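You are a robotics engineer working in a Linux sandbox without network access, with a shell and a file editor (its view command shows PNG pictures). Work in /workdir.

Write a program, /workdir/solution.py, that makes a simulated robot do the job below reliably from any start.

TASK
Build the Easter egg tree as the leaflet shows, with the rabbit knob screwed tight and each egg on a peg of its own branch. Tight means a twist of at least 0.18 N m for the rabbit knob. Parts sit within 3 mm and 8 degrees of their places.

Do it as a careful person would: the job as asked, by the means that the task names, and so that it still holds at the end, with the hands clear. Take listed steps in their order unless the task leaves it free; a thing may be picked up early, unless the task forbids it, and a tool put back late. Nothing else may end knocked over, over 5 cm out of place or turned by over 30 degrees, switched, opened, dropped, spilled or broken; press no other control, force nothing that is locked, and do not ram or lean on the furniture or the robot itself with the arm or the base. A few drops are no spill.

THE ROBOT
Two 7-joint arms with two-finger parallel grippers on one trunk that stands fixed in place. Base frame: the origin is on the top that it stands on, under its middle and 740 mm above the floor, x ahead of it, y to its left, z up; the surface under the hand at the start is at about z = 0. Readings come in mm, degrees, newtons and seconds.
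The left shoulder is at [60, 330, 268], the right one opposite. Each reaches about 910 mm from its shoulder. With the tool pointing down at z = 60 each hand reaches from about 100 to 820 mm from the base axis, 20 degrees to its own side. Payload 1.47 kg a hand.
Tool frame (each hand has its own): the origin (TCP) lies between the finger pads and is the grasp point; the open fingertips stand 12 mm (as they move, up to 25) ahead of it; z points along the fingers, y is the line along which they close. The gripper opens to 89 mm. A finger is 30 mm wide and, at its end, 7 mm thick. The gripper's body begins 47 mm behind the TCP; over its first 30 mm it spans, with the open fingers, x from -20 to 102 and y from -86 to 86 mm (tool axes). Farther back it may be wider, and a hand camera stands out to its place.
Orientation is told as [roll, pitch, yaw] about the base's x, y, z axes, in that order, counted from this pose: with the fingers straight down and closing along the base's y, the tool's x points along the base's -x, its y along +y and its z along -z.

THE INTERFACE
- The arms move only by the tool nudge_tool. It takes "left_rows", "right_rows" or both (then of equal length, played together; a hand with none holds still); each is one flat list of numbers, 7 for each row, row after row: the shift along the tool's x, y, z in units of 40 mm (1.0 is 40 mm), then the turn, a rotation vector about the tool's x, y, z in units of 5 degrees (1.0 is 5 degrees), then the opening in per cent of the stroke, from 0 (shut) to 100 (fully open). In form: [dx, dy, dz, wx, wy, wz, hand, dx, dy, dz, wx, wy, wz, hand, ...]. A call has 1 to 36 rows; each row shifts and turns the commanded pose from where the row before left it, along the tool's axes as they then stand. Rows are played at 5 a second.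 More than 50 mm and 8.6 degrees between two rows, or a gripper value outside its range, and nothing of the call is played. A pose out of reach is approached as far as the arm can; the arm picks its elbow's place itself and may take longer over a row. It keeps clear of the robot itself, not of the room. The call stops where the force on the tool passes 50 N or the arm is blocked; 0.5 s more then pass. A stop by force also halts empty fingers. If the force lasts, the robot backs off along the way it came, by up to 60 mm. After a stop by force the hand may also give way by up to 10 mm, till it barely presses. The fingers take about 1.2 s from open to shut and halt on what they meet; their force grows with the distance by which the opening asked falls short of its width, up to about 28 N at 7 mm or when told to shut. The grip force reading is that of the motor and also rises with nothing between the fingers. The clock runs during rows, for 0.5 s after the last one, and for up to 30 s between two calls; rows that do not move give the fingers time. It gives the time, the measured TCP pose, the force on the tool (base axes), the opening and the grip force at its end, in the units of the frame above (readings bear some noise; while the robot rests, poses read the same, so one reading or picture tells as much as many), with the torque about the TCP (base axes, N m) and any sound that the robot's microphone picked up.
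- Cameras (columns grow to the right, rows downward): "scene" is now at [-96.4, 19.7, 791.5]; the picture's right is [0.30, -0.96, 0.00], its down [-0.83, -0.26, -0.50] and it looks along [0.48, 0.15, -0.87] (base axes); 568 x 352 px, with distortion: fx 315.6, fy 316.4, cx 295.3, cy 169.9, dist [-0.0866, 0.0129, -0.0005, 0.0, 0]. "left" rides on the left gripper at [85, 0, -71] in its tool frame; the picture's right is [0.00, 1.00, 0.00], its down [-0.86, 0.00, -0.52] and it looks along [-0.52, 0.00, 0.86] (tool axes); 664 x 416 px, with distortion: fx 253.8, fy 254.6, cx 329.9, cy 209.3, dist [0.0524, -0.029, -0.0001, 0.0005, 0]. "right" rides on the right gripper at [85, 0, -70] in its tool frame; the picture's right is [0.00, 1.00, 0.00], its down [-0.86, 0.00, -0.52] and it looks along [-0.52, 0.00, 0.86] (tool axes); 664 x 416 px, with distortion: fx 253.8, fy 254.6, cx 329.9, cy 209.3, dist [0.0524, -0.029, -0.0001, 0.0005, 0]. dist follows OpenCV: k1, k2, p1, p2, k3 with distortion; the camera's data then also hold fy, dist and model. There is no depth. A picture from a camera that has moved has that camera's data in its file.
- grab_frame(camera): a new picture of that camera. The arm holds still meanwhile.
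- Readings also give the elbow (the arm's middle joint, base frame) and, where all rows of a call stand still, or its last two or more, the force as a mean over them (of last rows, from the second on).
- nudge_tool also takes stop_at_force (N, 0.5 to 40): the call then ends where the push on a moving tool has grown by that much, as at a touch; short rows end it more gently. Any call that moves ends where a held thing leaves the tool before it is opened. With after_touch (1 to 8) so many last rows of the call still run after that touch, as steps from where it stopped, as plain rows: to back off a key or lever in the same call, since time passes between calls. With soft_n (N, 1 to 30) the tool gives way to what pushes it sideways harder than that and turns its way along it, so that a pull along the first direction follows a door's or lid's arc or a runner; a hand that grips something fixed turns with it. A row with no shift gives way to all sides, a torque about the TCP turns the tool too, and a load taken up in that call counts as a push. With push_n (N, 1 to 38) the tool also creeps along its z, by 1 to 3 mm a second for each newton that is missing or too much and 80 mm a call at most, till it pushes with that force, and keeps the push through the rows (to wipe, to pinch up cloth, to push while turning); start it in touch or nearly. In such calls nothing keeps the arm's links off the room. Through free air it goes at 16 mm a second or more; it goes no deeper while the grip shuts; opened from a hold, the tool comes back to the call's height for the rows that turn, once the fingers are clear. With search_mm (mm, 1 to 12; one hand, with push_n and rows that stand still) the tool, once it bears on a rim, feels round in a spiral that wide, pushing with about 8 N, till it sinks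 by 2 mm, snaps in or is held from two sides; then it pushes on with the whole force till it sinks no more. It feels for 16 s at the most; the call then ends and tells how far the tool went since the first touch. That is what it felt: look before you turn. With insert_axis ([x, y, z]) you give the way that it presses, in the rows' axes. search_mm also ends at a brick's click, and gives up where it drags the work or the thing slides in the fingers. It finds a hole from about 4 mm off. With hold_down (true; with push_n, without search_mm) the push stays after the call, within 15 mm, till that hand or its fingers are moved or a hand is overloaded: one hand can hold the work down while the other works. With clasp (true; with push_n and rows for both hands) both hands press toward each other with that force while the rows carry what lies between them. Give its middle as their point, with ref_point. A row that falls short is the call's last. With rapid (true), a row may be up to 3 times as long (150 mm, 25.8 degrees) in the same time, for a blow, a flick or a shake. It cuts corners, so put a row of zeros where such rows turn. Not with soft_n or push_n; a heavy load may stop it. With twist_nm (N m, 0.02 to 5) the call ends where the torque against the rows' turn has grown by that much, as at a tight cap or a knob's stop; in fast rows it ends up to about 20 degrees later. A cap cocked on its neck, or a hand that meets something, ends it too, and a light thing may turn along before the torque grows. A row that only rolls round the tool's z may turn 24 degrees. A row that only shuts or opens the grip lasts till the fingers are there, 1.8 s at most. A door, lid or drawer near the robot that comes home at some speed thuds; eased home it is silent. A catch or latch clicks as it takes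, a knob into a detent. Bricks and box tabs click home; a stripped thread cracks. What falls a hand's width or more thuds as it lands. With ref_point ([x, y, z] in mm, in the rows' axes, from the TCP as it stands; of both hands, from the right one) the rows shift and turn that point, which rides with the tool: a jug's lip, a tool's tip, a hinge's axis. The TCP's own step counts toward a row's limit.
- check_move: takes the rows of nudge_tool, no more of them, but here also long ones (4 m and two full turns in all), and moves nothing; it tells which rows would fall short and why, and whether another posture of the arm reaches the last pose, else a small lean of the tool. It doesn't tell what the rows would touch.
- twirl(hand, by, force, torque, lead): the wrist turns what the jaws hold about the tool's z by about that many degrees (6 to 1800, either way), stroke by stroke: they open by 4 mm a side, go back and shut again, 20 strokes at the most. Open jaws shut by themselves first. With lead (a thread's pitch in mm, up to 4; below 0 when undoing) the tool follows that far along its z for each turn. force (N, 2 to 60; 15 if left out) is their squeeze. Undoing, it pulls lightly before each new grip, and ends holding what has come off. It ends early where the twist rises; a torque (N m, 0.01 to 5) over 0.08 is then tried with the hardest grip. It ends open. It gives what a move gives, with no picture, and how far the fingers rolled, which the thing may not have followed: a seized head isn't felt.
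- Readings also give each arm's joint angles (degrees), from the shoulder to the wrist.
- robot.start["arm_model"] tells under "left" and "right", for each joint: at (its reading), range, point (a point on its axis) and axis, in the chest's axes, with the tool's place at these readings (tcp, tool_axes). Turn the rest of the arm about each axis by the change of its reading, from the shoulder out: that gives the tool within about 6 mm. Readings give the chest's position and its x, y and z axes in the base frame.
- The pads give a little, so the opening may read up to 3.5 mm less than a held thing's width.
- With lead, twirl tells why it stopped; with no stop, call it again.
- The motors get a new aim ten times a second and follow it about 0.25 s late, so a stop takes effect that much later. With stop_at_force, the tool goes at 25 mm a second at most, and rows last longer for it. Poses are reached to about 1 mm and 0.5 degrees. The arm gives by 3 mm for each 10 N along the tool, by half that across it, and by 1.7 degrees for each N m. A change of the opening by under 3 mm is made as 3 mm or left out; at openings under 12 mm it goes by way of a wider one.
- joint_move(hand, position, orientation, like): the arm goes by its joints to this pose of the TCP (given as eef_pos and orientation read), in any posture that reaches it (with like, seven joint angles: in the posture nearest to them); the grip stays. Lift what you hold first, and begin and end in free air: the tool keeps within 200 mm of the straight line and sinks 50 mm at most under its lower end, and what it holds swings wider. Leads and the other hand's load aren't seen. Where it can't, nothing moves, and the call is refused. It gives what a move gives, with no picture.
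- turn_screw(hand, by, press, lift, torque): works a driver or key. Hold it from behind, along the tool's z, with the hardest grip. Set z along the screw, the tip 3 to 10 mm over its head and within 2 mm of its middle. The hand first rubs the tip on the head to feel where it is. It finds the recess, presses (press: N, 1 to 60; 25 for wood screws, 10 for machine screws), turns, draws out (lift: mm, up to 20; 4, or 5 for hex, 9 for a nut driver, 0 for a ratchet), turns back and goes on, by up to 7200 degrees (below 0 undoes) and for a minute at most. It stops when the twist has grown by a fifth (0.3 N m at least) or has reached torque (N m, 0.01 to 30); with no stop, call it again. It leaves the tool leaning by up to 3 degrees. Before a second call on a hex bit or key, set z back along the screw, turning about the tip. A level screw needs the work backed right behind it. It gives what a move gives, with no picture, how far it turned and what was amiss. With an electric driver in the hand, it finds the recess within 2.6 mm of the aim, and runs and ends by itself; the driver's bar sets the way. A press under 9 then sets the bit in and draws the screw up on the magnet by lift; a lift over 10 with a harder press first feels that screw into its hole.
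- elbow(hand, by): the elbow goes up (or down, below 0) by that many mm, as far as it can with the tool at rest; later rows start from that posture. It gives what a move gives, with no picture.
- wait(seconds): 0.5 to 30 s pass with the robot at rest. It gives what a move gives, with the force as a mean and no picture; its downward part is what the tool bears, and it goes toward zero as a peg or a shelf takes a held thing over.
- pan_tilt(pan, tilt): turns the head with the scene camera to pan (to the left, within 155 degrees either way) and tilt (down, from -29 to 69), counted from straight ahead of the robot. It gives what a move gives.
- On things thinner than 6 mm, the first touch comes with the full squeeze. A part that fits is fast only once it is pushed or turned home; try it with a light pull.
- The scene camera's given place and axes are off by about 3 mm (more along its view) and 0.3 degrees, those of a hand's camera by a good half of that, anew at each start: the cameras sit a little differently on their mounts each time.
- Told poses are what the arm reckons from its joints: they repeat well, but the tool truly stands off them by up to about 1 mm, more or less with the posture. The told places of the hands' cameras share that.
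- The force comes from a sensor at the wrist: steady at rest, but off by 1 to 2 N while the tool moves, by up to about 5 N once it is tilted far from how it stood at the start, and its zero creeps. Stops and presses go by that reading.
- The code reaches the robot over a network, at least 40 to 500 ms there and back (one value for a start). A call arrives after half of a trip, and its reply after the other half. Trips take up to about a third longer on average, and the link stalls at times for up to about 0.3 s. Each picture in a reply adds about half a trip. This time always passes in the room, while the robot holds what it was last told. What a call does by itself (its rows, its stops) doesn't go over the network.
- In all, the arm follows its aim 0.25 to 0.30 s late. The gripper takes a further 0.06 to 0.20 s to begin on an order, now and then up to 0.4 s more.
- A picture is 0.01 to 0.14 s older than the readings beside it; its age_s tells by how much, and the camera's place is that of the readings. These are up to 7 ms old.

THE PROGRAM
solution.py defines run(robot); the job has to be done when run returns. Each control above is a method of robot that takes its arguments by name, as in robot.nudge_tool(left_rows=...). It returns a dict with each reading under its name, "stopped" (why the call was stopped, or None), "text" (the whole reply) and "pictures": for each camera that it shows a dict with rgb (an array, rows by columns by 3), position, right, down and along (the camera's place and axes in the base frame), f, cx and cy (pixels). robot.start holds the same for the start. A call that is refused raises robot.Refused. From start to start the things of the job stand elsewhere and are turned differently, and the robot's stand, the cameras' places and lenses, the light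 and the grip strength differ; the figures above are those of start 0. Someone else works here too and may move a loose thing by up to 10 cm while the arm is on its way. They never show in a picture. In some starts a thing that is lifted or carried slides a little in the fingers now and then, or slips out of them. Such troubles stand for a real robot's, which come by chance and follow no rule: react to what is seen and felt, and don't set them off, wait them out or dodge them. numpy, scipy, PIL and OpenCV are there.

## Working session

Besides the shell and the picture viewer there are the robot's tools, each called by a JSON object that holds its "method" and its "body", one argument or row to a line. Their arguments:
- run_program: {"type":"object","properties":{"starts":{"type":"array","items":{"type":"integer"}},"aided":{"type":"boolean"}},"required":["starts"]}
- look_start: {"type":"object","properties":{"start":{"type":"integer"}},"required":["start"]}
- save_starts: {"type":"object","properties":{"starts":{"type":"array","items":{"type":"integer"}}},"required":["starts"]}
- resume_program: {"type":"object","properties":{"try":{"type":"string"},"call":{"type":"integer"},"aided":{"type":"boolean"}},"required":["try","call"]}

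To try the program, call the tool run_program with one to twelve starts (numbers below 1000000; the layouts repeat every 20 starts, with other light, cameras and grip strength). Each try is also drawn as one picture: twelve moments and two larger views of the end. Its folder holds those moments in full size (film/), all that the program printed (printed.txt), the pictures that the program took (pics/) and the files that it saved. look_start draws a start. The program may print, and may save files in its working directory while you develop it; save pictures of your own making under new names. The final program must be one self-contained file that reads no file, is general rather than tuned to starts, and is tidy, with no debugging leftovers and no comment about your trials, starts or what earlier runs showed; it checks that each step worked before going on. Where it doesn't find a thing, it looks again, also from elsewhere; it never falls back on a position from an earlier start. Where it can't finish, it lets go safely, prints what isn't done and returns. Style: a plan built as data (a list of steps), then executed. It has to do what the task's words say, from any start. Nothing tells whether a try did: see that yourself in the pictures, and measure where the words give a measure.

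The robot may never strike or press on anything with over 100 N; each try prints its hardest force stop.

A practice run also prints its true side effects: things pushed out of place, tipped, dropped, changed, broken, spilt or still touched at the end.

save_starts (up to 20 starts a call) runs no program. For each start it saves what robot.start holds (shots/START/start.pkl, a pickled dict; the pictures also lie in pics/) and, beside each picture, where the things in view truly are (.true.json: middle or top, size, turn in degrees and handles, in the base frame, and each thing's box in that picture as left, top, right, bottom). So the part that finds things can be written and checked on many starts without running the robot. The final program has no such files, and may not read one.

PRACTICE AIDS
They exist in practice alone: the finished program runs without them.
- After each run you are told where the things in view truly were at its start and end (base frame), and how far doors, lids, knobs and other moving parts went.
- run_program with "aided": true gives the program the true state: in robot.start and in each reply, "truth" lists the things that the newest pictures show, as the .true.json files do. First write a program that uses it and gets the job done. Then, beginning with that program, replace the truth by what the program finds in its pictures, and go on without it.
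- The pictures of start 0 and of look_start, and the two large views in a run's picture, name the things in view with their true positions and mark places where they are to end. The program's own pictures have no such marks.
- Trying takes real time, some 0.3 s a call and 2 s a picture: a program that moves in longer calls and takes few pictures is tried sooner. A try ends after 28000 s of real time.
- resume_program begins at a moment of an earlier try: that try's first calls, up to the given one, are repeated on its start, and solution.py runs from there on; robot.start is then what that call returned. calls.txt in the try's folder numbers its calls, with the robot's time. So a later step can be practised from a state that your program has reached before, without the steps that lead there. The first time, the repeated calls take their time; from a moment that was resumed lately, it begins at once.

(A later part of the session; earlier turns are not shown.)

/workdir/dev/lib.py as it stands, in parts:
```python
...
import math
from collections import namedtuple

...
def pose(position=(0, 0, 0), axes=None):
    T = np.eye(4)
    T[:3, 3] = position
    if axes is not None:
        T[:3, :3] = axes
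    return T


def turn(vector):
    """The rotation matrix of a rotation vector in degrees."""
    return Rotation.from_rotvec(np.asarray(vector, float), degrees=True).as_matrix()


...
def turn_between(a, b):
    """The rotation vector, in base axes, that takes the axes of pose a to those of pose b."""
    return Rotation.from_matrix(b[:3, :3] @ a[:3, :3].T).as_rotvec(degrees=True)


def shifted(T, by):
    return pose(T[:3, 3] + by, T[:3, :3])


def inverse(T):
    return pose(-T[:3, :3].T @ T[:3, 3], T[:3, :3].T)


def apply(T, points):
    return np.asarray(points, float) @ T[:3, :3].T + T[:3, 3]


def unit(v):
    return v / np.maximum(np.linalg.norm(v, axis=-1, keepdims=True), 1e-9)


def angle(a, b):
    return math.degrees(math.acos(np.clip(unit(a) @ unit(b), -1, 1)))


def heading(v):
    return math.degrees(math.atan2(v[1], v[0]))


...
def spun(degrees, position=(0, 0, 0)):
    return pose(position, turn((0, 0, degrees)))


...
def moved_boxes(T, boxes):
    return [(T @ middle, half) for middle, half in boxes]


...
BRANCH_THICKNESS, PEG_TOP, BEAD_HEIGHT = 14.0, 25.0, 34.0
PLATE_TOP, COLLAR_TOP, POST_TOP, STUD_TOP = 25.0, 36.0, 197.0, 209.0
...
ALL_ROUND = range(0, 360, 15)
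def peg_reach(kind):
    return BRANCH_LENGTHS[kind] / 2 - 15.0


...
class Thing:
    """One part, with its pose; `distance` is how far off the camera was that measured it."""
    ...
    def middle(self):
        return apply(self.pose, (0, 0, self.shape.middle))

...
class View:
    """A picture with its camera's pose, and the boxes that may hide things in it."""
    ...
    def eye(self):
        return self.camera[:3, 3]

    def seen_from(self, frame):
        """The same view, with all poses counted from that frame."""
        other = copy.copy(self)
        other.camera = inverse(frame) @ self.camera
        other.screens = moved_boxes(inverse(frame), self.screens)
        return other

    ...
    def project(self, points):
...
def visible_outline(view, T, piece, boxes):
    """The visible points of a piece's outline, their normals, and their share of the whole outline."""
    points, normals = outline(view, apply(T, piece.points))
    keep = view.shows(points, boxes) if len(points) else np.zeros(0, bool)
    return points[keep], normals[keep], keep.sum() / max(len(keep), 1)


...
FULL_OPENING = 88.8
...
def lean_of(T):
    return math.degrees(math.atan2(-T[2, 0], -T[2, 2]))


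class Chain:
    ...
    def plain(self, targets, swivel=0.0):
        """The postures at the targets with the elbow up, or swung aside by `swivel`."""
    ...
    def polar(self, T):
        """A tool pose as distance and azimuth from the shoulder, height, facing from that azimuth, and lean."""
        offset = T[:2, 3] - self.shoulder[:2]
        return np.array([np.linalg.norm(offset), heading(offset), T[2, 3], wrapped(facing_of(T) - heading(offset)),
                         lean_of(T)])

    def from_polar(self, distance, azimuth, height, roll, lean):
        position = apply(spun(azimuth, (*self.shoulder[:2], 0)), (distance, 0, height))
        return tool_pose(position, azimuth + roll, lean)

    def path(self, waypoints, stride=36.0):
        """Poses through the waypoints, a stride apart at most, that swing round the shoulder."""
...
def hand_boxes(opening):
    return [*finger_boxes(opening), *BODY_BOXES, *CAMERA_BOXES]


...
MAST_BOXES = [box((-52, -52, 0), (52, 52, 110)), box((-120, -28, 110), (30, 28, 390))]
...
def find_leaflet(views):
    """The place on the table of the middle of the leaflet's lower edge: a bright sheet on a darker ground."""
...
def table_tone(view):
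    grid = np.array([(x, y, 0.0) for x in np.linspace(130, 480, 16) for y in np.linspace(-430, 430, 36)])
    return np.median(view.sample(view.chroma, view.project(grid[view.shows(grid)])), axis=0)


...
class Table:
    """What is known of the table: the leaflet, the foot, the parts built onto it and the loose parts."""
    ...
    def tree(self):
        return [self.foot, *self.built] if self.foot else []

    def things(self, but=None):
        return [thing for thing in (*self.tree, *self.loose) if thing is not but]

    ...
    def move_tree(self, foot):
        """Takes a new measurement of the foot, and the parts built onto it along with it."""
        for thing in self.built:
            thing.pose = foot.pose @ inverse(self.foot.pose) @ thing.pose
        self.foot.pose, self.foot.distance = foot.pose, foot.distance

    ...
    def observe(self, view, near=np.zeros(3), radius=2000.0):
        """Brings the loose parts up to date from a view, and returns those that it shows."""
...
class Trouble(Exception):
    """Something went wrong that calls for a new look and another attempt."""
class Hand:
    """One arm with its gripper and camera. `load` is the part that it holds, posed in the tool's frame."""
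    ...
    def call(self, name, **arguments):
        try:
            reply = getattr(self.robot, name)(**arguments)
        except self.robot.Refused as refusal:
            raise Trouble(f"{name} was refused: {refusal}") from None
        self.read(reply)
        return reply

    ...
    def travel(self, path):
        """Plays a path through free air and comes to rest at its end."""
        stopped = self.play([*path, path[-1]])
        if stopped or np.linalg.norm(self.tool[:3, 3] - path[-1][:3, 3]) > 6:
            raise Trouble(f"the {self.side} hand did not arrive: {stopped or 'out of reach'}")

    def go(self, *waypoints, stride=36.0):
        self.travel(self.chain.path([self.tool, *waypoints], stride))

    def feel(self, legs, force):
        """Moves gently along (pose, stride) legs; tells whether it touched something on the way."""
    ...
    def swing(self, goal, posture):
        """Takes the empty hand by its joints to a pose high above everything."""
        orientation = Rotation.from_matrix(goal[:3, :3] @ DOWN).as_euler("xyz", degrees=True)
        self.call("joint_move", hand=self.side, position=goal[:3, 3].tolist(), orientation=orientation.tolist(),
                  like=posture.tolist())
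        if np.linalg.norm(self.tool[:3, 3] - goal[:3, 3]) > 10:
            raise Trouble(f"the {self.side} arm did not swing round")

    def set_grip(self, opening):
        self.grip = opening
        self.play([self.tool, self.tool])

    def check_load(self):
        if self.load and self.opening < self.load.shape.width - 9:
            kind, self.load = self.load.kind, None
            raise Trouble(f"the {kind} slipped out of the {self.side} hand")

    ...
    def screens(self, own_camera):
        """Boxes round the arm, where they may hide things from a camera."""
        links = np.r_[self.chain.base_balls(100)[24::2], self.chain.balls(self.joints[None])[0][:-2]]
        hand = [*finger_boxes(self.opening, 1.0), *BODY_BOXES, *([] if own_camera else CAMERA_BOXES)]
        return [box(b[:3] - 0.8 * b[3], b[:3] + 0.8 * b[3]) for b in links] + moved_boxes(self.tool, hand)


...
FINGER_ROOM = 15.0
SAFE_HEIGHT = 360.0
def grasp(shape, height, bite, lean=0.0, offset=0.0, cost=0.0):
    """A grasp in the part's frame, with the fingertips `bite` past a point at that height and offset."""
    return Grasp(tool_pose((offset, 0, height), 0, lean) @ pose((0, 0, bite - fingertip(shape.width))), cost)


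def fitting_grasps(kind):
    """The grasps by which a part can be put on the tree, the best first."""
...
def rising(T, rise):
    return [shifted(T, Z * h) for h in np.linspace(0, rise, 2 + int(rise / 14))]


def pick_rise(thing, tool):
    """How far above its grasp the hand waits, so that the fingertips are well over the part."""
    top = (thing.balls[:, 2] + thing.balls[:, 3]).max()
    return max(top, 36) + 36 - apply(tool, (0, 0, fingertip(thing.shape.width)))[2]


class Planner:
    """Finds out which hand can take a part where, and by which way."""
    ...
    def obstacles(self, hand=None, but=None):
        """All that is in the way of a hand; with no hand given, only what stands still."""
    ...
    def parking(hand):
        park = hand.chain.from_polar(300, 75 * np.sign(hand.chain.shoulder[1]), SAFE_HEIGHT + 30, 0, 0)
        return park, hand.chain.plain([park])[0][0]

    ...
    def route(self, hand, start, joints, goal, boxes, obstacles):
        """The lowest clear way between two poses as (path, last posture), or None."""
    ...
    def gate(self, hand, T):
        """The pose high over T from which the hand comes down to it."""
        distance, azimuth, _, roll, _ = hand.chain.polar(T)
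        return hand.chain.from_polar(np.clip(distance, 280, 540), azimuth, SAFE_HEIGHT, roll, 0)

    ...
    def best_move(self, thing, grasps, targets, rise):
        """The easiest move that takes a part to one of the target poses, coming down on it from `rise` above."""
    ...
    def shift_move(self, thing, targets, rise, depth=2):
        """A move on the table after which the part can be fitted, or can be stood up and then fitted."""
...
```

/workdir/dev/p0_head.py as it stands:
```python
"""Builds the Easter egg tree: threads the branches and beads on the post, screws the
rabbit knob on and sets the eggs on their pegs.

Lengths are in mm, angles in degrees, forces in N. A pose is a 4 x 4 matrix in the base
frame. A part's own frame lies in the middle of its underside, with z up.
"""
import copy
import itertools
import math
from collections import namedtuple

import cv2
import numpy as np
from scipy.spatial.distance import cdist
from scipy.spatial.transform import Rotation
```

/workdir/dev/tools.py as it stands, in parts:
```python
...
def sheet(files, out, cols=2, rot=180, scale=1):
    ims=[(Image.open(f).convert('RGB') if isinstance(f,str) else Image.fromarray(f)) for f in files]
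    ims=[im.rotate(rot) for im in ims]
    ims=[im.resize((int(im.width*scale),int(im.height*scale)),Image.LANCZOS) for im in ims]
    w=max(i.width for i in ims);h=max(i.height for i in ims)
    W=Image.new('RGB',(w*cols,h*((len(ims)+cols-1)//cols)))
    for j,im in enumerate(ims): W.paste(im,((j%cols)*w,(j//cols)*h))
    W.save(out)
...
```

```bash
cd /workdir/dev; cat > p9_job.py <<'E'
# ---------------------------------------------------------------- the job

# A step puts one part on the tree. `turn` is a branch's direction from the foot's long side;
# an egg goes on the peg at one `end` of the branch that it is `on`.
Step = namedtuple("Step", "action kind turn on end", defaults=(0, None, 0))

PLAN = [
    Step("thread", "longest branch", turn=0),
    Step("thread", "bead"),
    Step("thread", "long branch", turn=90),
    Step("thread", "bead"),
    Step("thread", "short branch", turn=0),
    Step("thread", "bead"),
    Step("thread", "shortest branch", turn=90),
    Step("screw", "rabbit knob"),
    *(Step("peg", colour + " egg", on=branch, end=end)
      for colour, branch in zip(EGG_COLOURS, BRANCH_LENGTHS) for end in (1, -1)),
]

ATTEMPTS = 6
HOVER = 22.0
TIGHT = 0.26


class Builder:
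    """Carries out the steps of the plan."""

    def __init__(self, robot):
        self.robot = robot
        self.hands = [Hand(robot, side) for side in ("left", "right")]
        self.tones = {}
        self.table = self.planner = None

    # ---- looking

    def view(self, picture, hand=None):
        view = View(picture, hand.correction if hand else np.eye(4))
        view.screens = [*MAST_BOXES, *(b for h in self.hands for b in h.screens(own_camera=h is hand))]
        if hand:
            view.tool = view.told @ inverse(hand.mount)
        if hand not in self.tones:
            self.tones[hand] = table_tone(view)
        view.table_tone = self.tones[hand]
        return view

    def look(self, hand=None):
        camera = hand.side if hand else "scene"
        return self.view(self.robot.grab_frame(camera=camera)["pictures"][camera], hand)

    def missing(self, steps):
        lacking = Counter(step.kind for step in steps) - Counter(thing.kind for thing in self.table.loose)
        return [*lacking, *([] if self.table.foot else ["foot"])]

    def first_look(self):
        pictures = self.robot.start["pictures"]
        views = [self.view(pictures["scene"]), *(self.view(pictures[hand.side], hand) for hand in self.hands)]
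        leaflet = find_leaflet(views)
        self.table = Table(leaflet)
        self.planner = Planner(self.table, self.hands)
        for view in views:
            self.table.observe(view)

    def survey(self, steps):
        """Looks from one place after another until all parts of these steps are found."""
        for hand in self.hands:
            self.park(hand)
        self.robot.pan_tilt(pan=0, tilt=62)
        self.table.observe(self.look())
        for azimuth, distance, roll in ((0, 330, 0), (-45, 330, 0), (40, 330, 0), (-70, 280, 60), (0, 500, 150)):
            for hand in self.hands:
                if not self.missing(steps):
                    return
                outward = np.sign(hand.chain.shoulder[1])
                spot = hand.chain.from_polar(distance, azimuth * outward, SAFE_HEIGHT + 30, roll * outward, 0)
                self.swing_to(hand, spot, hand.chain.plain([spot])[0][0])
                self.table.observe(self.look(hand))

    def refine(self, thing, views, point, sigma):
        """Measures an upright thing again, most exactly at one point of it; tells whether it is there."""
        for reach in (2.5, 10):
            found = fit(thing.pose, thing.shape, views, sigma, self.table.boxes(but=thing), reach)
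            if found.count > 40 and found.support > 0.6:
                level = spun(heading(found.pose[:3, 0]), thing.pose[:3, 3])
                return shifted(level, (apply(found.pose, point) - apply(level, point)) * (1, 1, 0))
        return None

    def measure_tree(self, views):
        foot = self.table.foot
        found = self.refine(foot, views, (0, 0, POST_TOP), (5, 5, 0.7, 0.2, 0.2, 4))
        if found is not None:
            self.table.move_tree(Thing("foot", found))
        return found is not None

    def measure_load(self, hand, views):
        """Finds out how the part sits between the fingers."""
        load = hand.load
        own = [view.seen_from(view.tool) for view in views]
        for reach in (2.5, 10):
            found = fit(load.pose, load.shape, own, (2, 0.5, 2, 0.5, 2.5, 0.5), reach=reach)
            if found.support > 0.6:
                load.pose = found.pose
                return True
        return False

    # ---- moving

    def drive(self, hand, goal):
        """Takes a hand and its load to a pose by a clear way."""
        way = self.planner.route(hand, hand.tool, hand.joints, goal, hand.boxes(), self.planner.obstacles(hand))
        if way is None:
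            raise Trouble(f"there is no clear way for the {hand.side} hand")
        try:
            hand.travel(way[0])
        finally:
            hand.check_load()

    def rise(self, hand):
        if hand.tool[2, 3] < SAFE_HEIGHT - 55:
            self.drive(hand, self.planner.gate(hand, hand.tool))

    def park(self, hand):
        park, posture = self.planner.parking(hand)
        if np.abs(hand.joints - posture).max() > 5:
            self.rise(hand)
            hand.swing(park, posture)

    def swing_to(self, hand, gate, posture):
        for other in self.hands:
            if other is not hand:
                self.park(other)
        self.rise(hand)
        hand.swing(gate, posture)

    # ---- taking a part

    def pick(self, move):
        """Goes to the part, looks at it closely and lifts it."""
        hand, thing, table = move.hand, move.thing, self.table
        rise = pick_rise(thing, move.pick)
        self.swing_to(hand, move.gate, move.posture)
        hand.grip = FULL_OPENING
        self.drive(hand, shifted(move.pick, rise * Z))
        shown = table.observe(self.look(hand), thing.middle, 220)
        same = [t for t in shown if t.kind == thing.kind and np.linalg.norm(t.middle - thing.middle) < 18]
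        if not same:
            raise Trouble(f"the {thing.kind} is not where it was seen")
        part = same[0]
        tool = min((part.pose @ spun(spin) @ move.grasp for spin in part.shape.spins),
                   key=lambda T: np.linalg.norm(turn_between(T, move.pick)))
        if np.linalg.norm(turn_between(tool, move.pick)) > 20:
            raise Trouble(f"the {thing.kind} lies otherwise than it seemed")
        gaps = self.planner.obstacles(hand, part).gaps(rising(tool, rise), hand_boxes(part.shape.width + FINGER_ROOM))
        if gaps.min() < 1:
            raise Trouble(f"there is no room to take the {thing.kind}")
        hand.grip = part.shape.width + FINGER_ROOM
        hand.go(shifted(tool, rise * Z), shifted(tool, (rise - 20) * Z), stride=12)
        if hand.feel([(tool, 5), (tool, 5)], 5):
            hand.go(shifted(tool, rise * Z))
            raise Trouble(f"the hand touched something beside the {thing.kind}")
        hand.set_grip(0)
        if abs(hand.opening - part.shape.width + 1.5) > 4.5:
            hand.set_grip(part.shape.width + FINGER_ROOM)
            hand.go(shifted(tool, rise * Z))
            raise Trouble(f"the fingers did not close on the {thing.kind}")
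        table.loose.remove(part)
        held = inverse(hand.tool) @ tool @ inverse(move.grasp)
        held[1, 3] = 0
        hand.load = Thing(part.kind, held)
        try:
            hand.go(shifted(tool, rise * Z), stride=20)
        finally:
            hand.check_load()

    def tool_for(self, hand, target):
        """The nearest tool pose that puts the held part at the target."""
        part = hand.tool @ hand.load.pose
        axis = np.cross(part[:3, 2], target[:3, 2])
        axes = turn(unit(axis) * angle(part[:3, 2], target[:3, 2])) @ part[:3, :3]
        if hand.load.shape.spins is not ALL_ROUND:
            axes = min((target[:3, :3], (target @ spun(180))[:3, :3]), key=lambda R: angle(R[:, 0], part[:3, 0]))
        return pose(target[:3, 3], axes) @ inverse(hand.load.pose)

    def let_go(self, hand, rise):
        """Opens the fingers, draws the hand up, and gives the part with its pose on the table."""
        part = Thing(hand.load.kind, hand.tool @ hand.load.pose, 300)
        hand.load = None
        hand.set_grip(part.shape.width + FINGER_ROOM)
        hand.go(shifted(hand.tool, rise * Z), stride=20)
        return part

    def shift(self, move):
        """Sets a part down elsewhere on the table."""
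        hand, target = move.hand, move.place @ inverse(move.grasp)
        self.pick(move)
        self.drive(hand, shifted(move.place, move.rise * Z))
        self.measure_load(hand, [self.look(hand)])
        seat = self.tool_for(hand, target)
        hand.go(shifted(seat, 14 * Z), stride=15)
        hand.feel([(shifted(seat, 4 * Z), 4), (shifted(seat, -1.5 * Z), 1.2)], 2.5)
        part = self.let_go(hand, move.rise + 15)
        part.pose = target
        self.table.loose.append(part)

    def fetch(self, step):
        """Gets a part of the step's kind into a hand, held so that it can be fitted."""
        for _ in range(4):
            targets, rise = [self.target(step)], self.entry(step) + HOVER
            parts = [thing for thing in self.table.loose if thing.kind == step.kind]
            if not parts:
                raise Trouble(f"no {step.kind} is in sight")
            moves = [self.planner.best_move(t, fitting_grasps(t.kind), targets, rise) for t in parts if t.upright]
            move = min(filter(None, moves), key=lambda m: m.cost, default=None)
            if move:
                self.pick(move)
                return move
            move = next(filter(None, (self.planner.shift_move(t, targets, rise) for t in parts)), None)
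            if move is None:
                break
            self.shift(move)
        raise Trouble(f"no hand can take the {step.kind} to its place")

    # ---- fitting a part

    def stack_top(self):
        heights = {"branch": BRANCH_THICKNESS, "bead": BEAD_HEIGHT}
        return COLLAR_TOP + sum(heights.get(thing.shape.family, 0) for thing in self.table.built)

    def carrier(self, step):
        return next(thing for thing in self.table.built if thing.kind == step.on)

    def target(self, step):
        if step.on:
            return self.carrier(step).pose @ pose((step.end * peg_reach(step.on), 0, BRANCH_THICKNESS))
        return self.table.foot.pose @ spun(step.turn, (0, 0, self.stack_top()))

    def entry(self, step):
        """How far above its place the part meets the tip of its post or peg."""
        return PEG_TOP - BRANCH_THICKNESS if step.on else STUD_TOP - self.stack_top()

    def line_up(self, hand, step, move):
        """Brings the part over its place, and gives the tool's pose with the part seated."""
        self.drive(hand, shifted(move.place, move.rise * Z))
        views = [self.look(hand)]
        self.measure_load(hand, views)
        self.measure_tree(views)
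        if step.on:
            branch = self.carrier(step)
            found = self.refine(branch, views, (step.end * peg_reach(step.on), 0, PEG_TOP), (1.5, 1.5, 0.7, 0.5, 0.5, 2))
            if found is not None:
                branch.pose = found
        seat = self.tool_for(hand, self.target(step))
        hand.go(shifted(seat, (self.entry(step) + 6) * Z), stride=6)
        return seat

    def thread(self, step):
        move = self.fetch(step)
        hand, entry = move.hand, self.entry(step)
        seat = self.line_up(hand, step, move)
        legs = [(shifted(seat, h * Z), stride) for h, stride in ((entry - 8, 3), (entry - 22, 1.5), (4, 5), (0, 1.2))]
        hand.feel(legs, 4)
        if hand.tool[2, 3] > seat[2, 3] + 3:
            hand.go(shifted(hand.tool, (seat[2, 3] + move.rise - hand.tool[2, 3]) * Z), stride=10)
            raise Trouble(f"the {step.kind} did not go down the post")
        self.finish(hand, step, move)

    def screw(self, step):
        move = self.fetch(step)
        hand, entry = move.hand, self.entry(step)
        seat = self.line_up(hand, step, move)
        hand.feel([(shifted(seat, 0 * Z), 1.0)], 3)
        for _ in range(3):
            reply = hand.call("twirl", hand=hand.side, by=1800, force=20, torque=TIGHT, lead=1.0)
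            if "tight" in reply["text"] or "torque" in reply["text"]:
                break
        self.finish(hand, step, move)

    def peg(self, step):
        move = self.fetch(step)
        hand = move.hand
        seat = self.line_up(hand, step, move)
        hand.feel([(shifted(seat, -1 * Z), 1.2)], 4)
        self.finish(hand, step, move)

    def finish(self, hand, step, move):
        target = self.target(step)
        part = self.let_go(hand, move.rise + 10)
        part.pose = target
        self.table.built.append(part)


def run(robot):
    builder = Builder(robot)
    builder.first_look()
    builder.survey(PLAN)
    for number, step in enumerate(PLAN):
        try:
            getattr(builder, step.action)(step)
        except Trouble as trouble:
            print("Not done:", step.kind, trouble)
            return
    for hand in builder.hands:
        builder.park(hand)
E
sed -i 's/^from collections import namedtuple/from collections import Counter, namedtuple/' p0_head.py
cat > debug.py <<'E'


# ================= DEBUG LAYER (development only)
import time, pickle
from PIL import Image
np.set_printoptions(suppress=True, precision=2, linewidth=200)
DBG = {"n": 0, "last": None, "truth": {}, "views": []}
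def _show(T): return np.r_[T[:3, 3], Rotation.from_matrix(T[:3, :3]).as_euler("xyz", degrees=True)]
class _Spy:
    def __init__(s, robot): s._r = robot; s.start = robot.start; s.Refused = robot.Refused
    def __getattr__(s, name):
        def f(**kw):
            DBG["n"] += 1
            try: r = getattr(s._r, name)(**kw)
            except s._r.Refused as e:
                print("  #%d %s REFUSED %s" % (DBG["n"], name, e)); raise
            if name == "grab_frame": DBG["pic"] = DBG["n"]; DBG["truth"] = r.get("truth"); print("  #%d picture %s" % (DBG["n"], kw["camera"])); return r
            if name == "check_move": print("  #%d check" % DBG["n"], r["text"][:200]); return r
            side = kw.get("hand") or ("left" if "left_rows" in kw else "right")
            n = len(kw.get(side + "_rows", [])) // 7
            extra = [l for l in r["text"].split("\n") if not l.startswith(("left_", "right_", "chest", "head", "t:")) and l.strip()]
            print("  #%d t=%.0f %s %s n=%d %s p=%s o=%s F=%s M=%s w=%s q=%s %s" % (DBG["n"], r["t"], name[:5], side[0], n, {k: v for k, v in kw.items() if k not in ("hand", "position", "orientation", "like") and "rows" not in k} or "",
                  r[side + "_eef_pos"], r[side + "_orientation"], r[side + "_force"], r[side + "_moment"], r[side + "_gripper_width"], [round(x) for x in r[side + "_joint angles"]], " | ".join(extra)[:400]))
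            return r
        return f
_fit = fit
def _wrap(cls, name, before=None, after=None):
    f = getattr(cls, name)
    def g(*a, **k):
        if before: before(*a, **k)
        r = f(*a, **k)
        if after: after(r, *a, **k)
        return r
    setattr(cls, name, g)
def _overlay(view, items, tag):
    S = 2
    im = cv2.resize((255 * (view.rgb / 255) ** .8).astype(np.uint8), None, fx=S, fy=S, interpolation=cv2.INTER_CUBIC)
    for T, shape, boxes in items:
        for p in shape.pieces:
            if not p.sharp: continue
            pts, n, sh = visible_outline(view, T, p, [*boxes, *[(m, h - .8) for m, h in moved_boxes(T, shape.boxes)]])
            for (u, v) in view.project(pts): cv2.circle(im, (int(((u + .5) * S - .5) * 16), int(((v + .5) * S - .5) * 16)), 10, (255, 0, 0), -1, cv2.LINE_AA, 4)
    Image.fromarray(im).rotate(180 if view.tool is not None else 0).save("d%03d_%s.jpg" % (DBG.get("pic", 0), tag), quality=88)
def _after_load(r, b, hand, views):
    print("   load", r, _show(hand.load.pose), "support %.2f n=%d" % DBG["fit"], "moved", _show(inverse(DBG["load0"]) @ hand.load.pose))
    _overlay(views[-1].seen_from(views[-1].tool), [(hand.load.pose, hand.load.shape, [])], "load")
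def _before_load(b, hand, views): DBG["load0"] = hand.load.pose.copy()
def _after_refine(r, b, thing, views, *a):
    print("   refine", thing.kind, None if r is None else _show(r), "was", _show(thing.pose), "support %.2f n=%d" % DBG["fit"], "raw", _show(DBG["fitpose"]))
    _overlay(views[-1], [(DBG["fitpose"], thing.shape, b.table.boxes(but=thing))], thing.kind.split()[0])
def fit(*a, **k):
    r = _fit(*a, **k); DBG["fit"] = (r.support, r.count); DBG["fitpose"] = r.pose; return r
def _after_observe(r, tb, view, *a):
    print("   seen", [(t.kind, t.middle[:2].round(1).tolist(), "up" if t.upright else "lying") for t in r])
def _before_pick(b, m):
    print("PICK", m.thing.kind, m.thing.middle, f"{m.hand.side} c={m.cost:.1f} off={m.grasp[0,3]:.0f} lean={lean_of(m.grasp):.0f} roll={m.hand.chain.polar(m.pick)[3]:.0f}>{m.hand.chain.polar(m.place)[3]:.0f} J3={m.posture[2]:.0f} place", m.place[:3, 3])
def _after_look(v, b, hand=None):
    pickle.dump(dict(camera=v.camera, tool=v.tool, screens=v.screens, tone=v.table_tone, side=hand.side if hand else "scene", load=(hand.load.kind, hand.load.pose) if hand and hand.load else None,
                     leaflet=b.table.leaflet, things=[(t.kind, t.pose, t in b.table.loose) for t in b.table.things()], truth=DBG["truth"]), open("v%03d.pkl" % DBG["pic"], "wb"))
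_wrap(Builder, "measure_load", _before_load, _after_load)
_wrap(Builder, "refine", None, _after_refine)
_wrap(Table, "observe", None, _after_observe)
_wrap(Builder, "pick", _before_pick)
_wrap(Builder, "look", None, _after_look)
_run = run
def run(robot):
    _run(_Spy(robot))
E
cat > build.sh <<'E'
cd /workdir/dev; cat p[0-9]*.py > lib.py
if [ "$1" = final ]; then cp lib.py ../solution.py; elif [ "$1" = debug ]; then cat lib.py debug.py $2 > ../solution.py; fi
E
sh build.sh debug; python3 -c "import sys; sys.path.insert(0,'..'); import solution"
```

```text
(no output)
```

{"method": "run_program", "body": {
  "starts": [0],
  "aided": true
}}

```text
start 0: the program ran to its end; ended at 35 s after 18 calls; force stops 0; side effects: tree branch is still touched; picture: runs/007_start0/film.png
truly, at the start (base frame, mm): egg tree foot middle [415.0, 142.0, 105.0], turned -96.0 degrees; longest branch middle [383.0, 414.0, 13.0], turned 7.0 degrees; wooden bead middle [345.0, 2.0, 17.0], turned 91.0 degrees; pink peg egg middle [402.0, -136.0, 25.0], turned -86.0 degrees; pink peg egg middle [503.0, -200.0, 25.0], turned -98.0 degrees; long branch middle [350.0, 651.0, 13.0], turned -160.0 degrees; wooden bead middle [243.0, -37.0, 17.0], turned 82.0 degrees; blue peg egg middle [295.0, -263.0, 25.0], turned 132.0 degrees; blue peg egg middle [137.0, -42.0, 25.0], turned -175.0 degrees; short branch middle [284.0, 345.0, 13.0], turned -4.0 degrees; wooden bead middle [202.0, 217.0, 17.0], turned 77.0 degrees; yellow peg egg middle [319.0, -158.0, 25.0], turned 175.0 degrees; yellow peg egg middle [482.0, -69.0, 25.0], turned 48.0 degrees; shortest branch middle [394.0, 540.0, 13.0], turned 177.0 degrees; purple peg egg middle [246.0, -133.0, 25.0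], turned -177.0 degrees; purple peg egg middle [469.0, -305.0, 25.0], turned 152.0 degrees
truly, at the end (base frame, mm): egg tree foot middle [415.0, 142.0, 105.0], turned -96.0 degrees; longest branch middle [410.0, 144.0, 244.0], turned -96.0 degrees; wooden bead middle [345.0, 2.0, 17.0], turned 91.0 degrees; pink peg egg middle [402.0, -136.0, 25.0], turned -86.0 degrees; pink peg egg middle [503.0, -200.0, 25.0], turned -98.0 degrees; long branch middle [350.0, 651.0, 13.0], turned -160.0 degrees; wooden bead middle [243.0, -37.0, 17.0], turned 82.0 degrees; blue peg egg middle [295.0, -263.0, 25.0], turned 132.0 degrees; blue peg egg middle [137.0, -42.0, 25.0], turned -175.0 degrees; short branch middle [284.0, 345.0, 13.0], turned -4.0 degrees; wooden bead middle [202.0, 217.0, 17.0], turned 77.0 degrees; yellow peg egg middle [319.0, -158.0, 25.0], turned 175.0 degrees; yellow peg egg middle [482.0, -69.0, 25.0], turned 48.0 degrees; shortest branch middle [394.0, 540.0, 13.0], turned 177.0 degrees; purple peg egg middle [246.0, -133.0, 25.0], turned -177.0 degrees; purple peg egg middle [469.0, -305.0, 25.0], turned 152.0 degrees
, -1, 140, -1, 39, -6] left joints allow a turn about the tool's z of: [160.0, -180.0]
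  #9 picture left
   seen [('longest branch', [382.0, 414.7], 'up'), ('shortest branch', [393.2, 539.7], 'up'), ('short branch', [282.8, 346.0], 'up')]
  #10 t=20 nudge l n=4  p=[457.4, 423.6, 76.7] o=[0.0, -0.3, -173.2] F=[-0.1, -0.1, 0.3] M=[0.02, -0.02, -0.01] w=42.8 q=[-12, 4, -1, 141, 0, 36, -6] left joints allow a turn about the tool's z of: [170.0, -180.0]
  #11 t=23 nudge l n=11 {'stop_at_force': 5} p=[457.6, 423.7, 27.6] o=[0.1, 0.1, -173.7] F=[-0.4, 0.2, 0.3] M=[-0.04, -0.07, 0.0] w=42.8 q=[-12, 11, -1, 142, 1, 27, -8] left joints allow a turn about the tool's z of: [210.0, -230.0]
  #12 t=24 nudge l n=2  p=[457.6, 423.7, 27.7] o=[0.1, 0.1, -173.7] F=[-0.2, 0.0, 0.7] M=[-0.01, -0.04, 0.01] w=28.0 q=[-12, 11, -1, 142, 1, 27, -8] left joints allow a turn about the tool's z of: [210.0, -230.0]
  #13 t=26 nudge l n=5  p=[457.5, 423.2, 97.3] o=[0.1, 0.2, -173.7] F=[0.1, -0.1, -0.6] M=[0.01, -0.04, -0.01] w=28.0 q=[-12, 0, -2, 140, 0, 39, -7] left joints allow a turn about the tool's z of: [160.0, -180.0]
  #14 t=31 nudge l n=21  p=[402.5, 67.4, 257.6] o=[0.3, 0.1, 84.2] F=[-0.4, -0.2, -0.6] M=[-0.01, -0.06, 0.0] w=28.0 q=[18, -9, 18, 121, 3, 68, -61] left joints allow a turn about the tool's z of: [110.0, -240.0]
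  #15 picture left
   load True [ -74.47   -0.05   27.64 -179.94    0.12    0.09] support 0.90 n=164 moved [ 1.74  0.05 -0.07 -0.04 -0.22 -0.22]
   refine foot None was [409.95 143.3    0.     0.     0.    83.93] support 0.55 n=208 raw [414.43 141.33   0.01   0.01  -0.02  83.71]
  #16 t=32 nudge l n=4  p=[402.5, 69.2, 242.5] o=[-0.1, -0.4, 83.6] F=[-0.1, 0.2, -0.5] M=[-0.08, -0.02, 0.01] w=28.0 q=[18, -8, 19, 123, 2, 65, -61] left joints allow a turn about the tool's z of: [110.0, -240.0]
  #17 t=34 nudge l n=36 {'stop_at_force': 4} p=[401.5, 69.3, 236.1] o=[-0.1, -0.3, 84.2] F=[-0.4, 0.3, 0.3] M=[-0.02, -0.02, 0.02] w=28.0 q=[18, -8, 19, 124, 2, 64, -60] left joints allow a turn about the tool's z of: [110.0, -240.0] | stopped in row 5 (left hand): the force on the tool changed by as much as was asked; the commanded pose now lies on the row's line, as far along as the tool got
  #18 t=35 nudge l n=4  p=[401.9, 69.0, 258.6] o=[-0.2, -0.3, 84.1] F=[-0.5, 0.2, -0.5] M=[-0.07, -0.08, -0.01] w=28.0 q=[18, -9, 18, 121, 3, 68, -61] left joints allow a turn about the tool's z of: [110.0, -240.0]
Not done: longest branch the longest branch did not go down the post
```

```bash
cd /workdir/runs/007_start0; ls; head -22 printed.txt | cut -c1-420; cat calls.txt | head -30
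```

```text
calls.txt
d015_foot.jpg
d015_load.jpg
film
film.png
pics
printed.txt
solution.py
v004.pkl
v006.pkl
v009.pkl
v015.pkl
   seen [('pink egg', [398.4, -133.7], 'up'), ('pink egg', [501.1, -198.0], 'up'), ('blue egg', [291.9, -260.2], 'up'), ('yellow egg', [317.8, -156.3], 'up'), ('yellow egg', [480.5, -67.0], 'up'), ('purple egg', [244.6, -130.8], 'up'), ('purple egg', [466.0, -301.2], 'up'), ('longest branch', [379.1, 414.9], 'up'), ('short branch', [280.8, 345.9], 'up'), ('long branch', [347.2, 651.8], 'up'), ('shortest branch', [390
   seen [('pink egg', [400.0, -138.0], 'up'), ('pink egg', [501.5, -202.1], 'up'), ('blue egg', [292.9, -263.6], 'up'), ('yellow egg', [317.8, -159.7], 'up'), ('yellow egg', [483.6, -76.3], 'up'), ('purple egg', [244.5, -133.5], 'up'), ('purple egg', [466.2, -306.1], 'up'), ('longest branch', [382.1, 413.4], 'up'), ('long branch', [349.9, 650.7], 'up'), ('shortest branch', [393.1, 538.6], 'up'), ('rabbit knob', [224.
   seen [('pink egg', [401.0, -136.4], 'up'), ('pink egg', [502.6, -200.8], 'up'), ('yellow egg', [318.7, -158.6], 'up'), ('yellow egg', [481.9, -68.7], 'up'), ('purple egg', [467.6, -306.0], 'up'), ('bead', [344.2, 0.6], 'up'), ('blue egg', [294.5, -263.7], 'up')]
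  #1 t=5 joint l n=0  p=[137.0, 619.4, 389.8] o=[0.2, -0.1, -104.9] F=[0.2, 0.1, 0.2] M=[-0.02, 0.02, 0.0] w=88.8 q=[-72, -33, -2, 120, -1, 93, 1] 
  #2 t=9 joint r n=0  p=[137.0, -619.5, 390.2] o=[-0.2, 0.3, 105.0] F=[0.0, -0.2, -0.1] M=[0.03, 0.02, 0.01] w=88.8 q=[-72, -33, -2, 120, -1, 93, 1] 
  #3 t=10 pan_t r n=0 {'pan': 0, 'tilt': 62} p=[137.2, -619.5, 390.1] o=[-0.1, 0.2, 105.1] F=[0.0, -0.1, 0.1] M=[0.02, 0.0, 0.0] w=88.8 q=[-72, -33, -2, 120, -1, 93, 1] 
  #4 picture scene
   seen [('pink egg', [401.0, -136.4], 'up'), ('pink egg', [502.6, -200.8], 'up'), ('blue egg', [294.5, -263.7], 'up'), ('yellow egg', [318.7, -158.6], 'up'), ('yellow egg', [481.9, -68.7], 'up'), ('purple egg', [244.5, -133.5], 'up'), ('purple egg', [467.6, -306.0], 'up'), ('rabbit knob', [224.9, 110.2], 'lying'), ('bead', [199.5, 218.6], 'up'), ('bead', [344.2, 0.6], 'up'), ('bead', [241.5, -37.0], 'up')]
  #5 t=13 joint l n=0  p=[390.0, 329.9, 390.1] o=[0.0, -0.1, -179.8] F=[-0.2, 0.2, 0.2] M=[-0.04, -0.04, 0.0] w=88.8 q=[0, -27, 0, 116, 0, 91, 0] 
  #6 picture left
   seen [('pink egg', [401.0, -136.4], 'up'), ('blue egg', [294.5, -263.7], 'up'), ('blue egg', [134.8, -43.3], 'up'), ('yellow egg', [480.8, -71.7], 'lying'), ('yellow egg', [318.7, -158.6], 'up'), ('purple egg', [242.4, -137.8], 'lying'), ('longest branch', [382.6, 414.1], 'up'), ('long branch', [350.5, 650.4], 'up'), ('shortest branch', [393.8, 539.1], 'up'), ('short branch', [283.8, 345.2], 'up'), ('rabbit knob',
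PICK longest branch [382.58 414.14   7.  ] left c=6.1 off=76 lean=-0 roll=-7>-59 J3=0 place [401.92  67.72  63.25]
  #7 t=15 joint l n=0  p=[458.3, 423.5, 359.9] o=[0.3, 0.0, -173.6] F=[0.3, 0.4, -0.3] M=[-0.05, 0.03, 0.0] w=88.8 q=[-12, -13, -1, 109, 0, 84, -7] 
  #8 t=18 nudge l n=11  p=[457.9, 423.1, 96.7] o=[-0.4, 0.1, -173.6] F=[0.0, 0.0, 0.2] M=[0.0, 0.0, 0.0] w=88.8 q=[-12, 1, -1, 140, -1, 39, -6] left joints allow a turn about the tool's z of: [160.0, -180.0]
  #9 picture left
   seen [('longest branch', [382.0, 414.7], 'up'), ('shortest branch', [393.2, 539.7], 'up'), ('short branch', [282.8, 346.0], 'up')]
  #10 t=20 nudge l n=4  p=[457.4, 423.6, 76.7] o=[0.0, -0.3, -173.2] F=[-0.1, -0.1, 0.3] M=[0.02, -0.02, -0.01] w=42.8 q=[-12, 4, -1, 141, 0, 36, -6] left joints allow a turn about the tool's z of: [170.0, -180.0]
  #11 t=23 nudge l n=11 {'stop_at_force': 5} p=[457.6, 423.7, 27.6] o=[0.1, 0.1, -173.7] F=[-0.4, 0.2, 0.3] M=[-0.04, -0.07, 0.0] w=42.8 q=[-12, 11, -1, 142, 1, 27, -8] left joints allow a turn about the tool's z of: [210.0, -230.0]
  #12 t=24 nudge l n=2  p=[457.6, 423.7, 27.7] o=[0.1, 0.1, -173.7] F=[-0.2, 0.0, 0.7] M=[-0.01, -0.04, 0.01] w=28.0 q=[-12, 11, -1, 142, 1, 27, -8] left joints allow a turn about the tool's z of: [210.0, -230.0]
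  #13 t=26 nudge l n=5  p=[457.5, 423.2, 97.3] o=[0.1, 0.2, -173.7] F=[0.1, -0.1, -0.6] M=[0.01, -0.04, -0.01] w=28.0 q=[-12, 0, -2, 140, 0, 39, -7] left joints allow a turn about the tool's z of: [160.0, -180.0]
  #14 t=31 nudge l n=21  p=[402.5, 67.4, 257.6] o=[0.3, 0.1, 84.2] F=[-0.4, -0.2, -0.6] M=[-0.01, -0.06, 0.0] w=28.0 q=[18, -9, 18, 121, 3, 68, -61] left joints allow a turn about the tool's z of: [110.0, -240.0]
  #15 picture left
1 5.2 s joint_move
2 9.0 s joint_move
3 10.3 s pan_tilt
4 10.4 s grab_frame
5 13.2 s joint_move
6 13.2 s grab_frame
7 15.0 s joint_move
8 18.0 s nudge_tool
9 18.1 s grab_frame
10 19.9 s nudge_tool
11 22.7 s nudge_tool
12 24.3 s nudge_tool
13 25.9 s nudge_tool
14 30.7 s nudge_tool
15 30.7 s grab_frame
16 32.3 s nudge_tool
17 33.8 s nudge_tool
18 35.2 s nudge_tool
```

```bash
cd /workdir/dev; python3 -c "
from tools import *
sheet(['../runs/007_start0/d015_foot.jpg','../runs/007_start0/d015_load.jpg'],'../pics/a.png',1,rot=0)"
```

```text
(no output)
```

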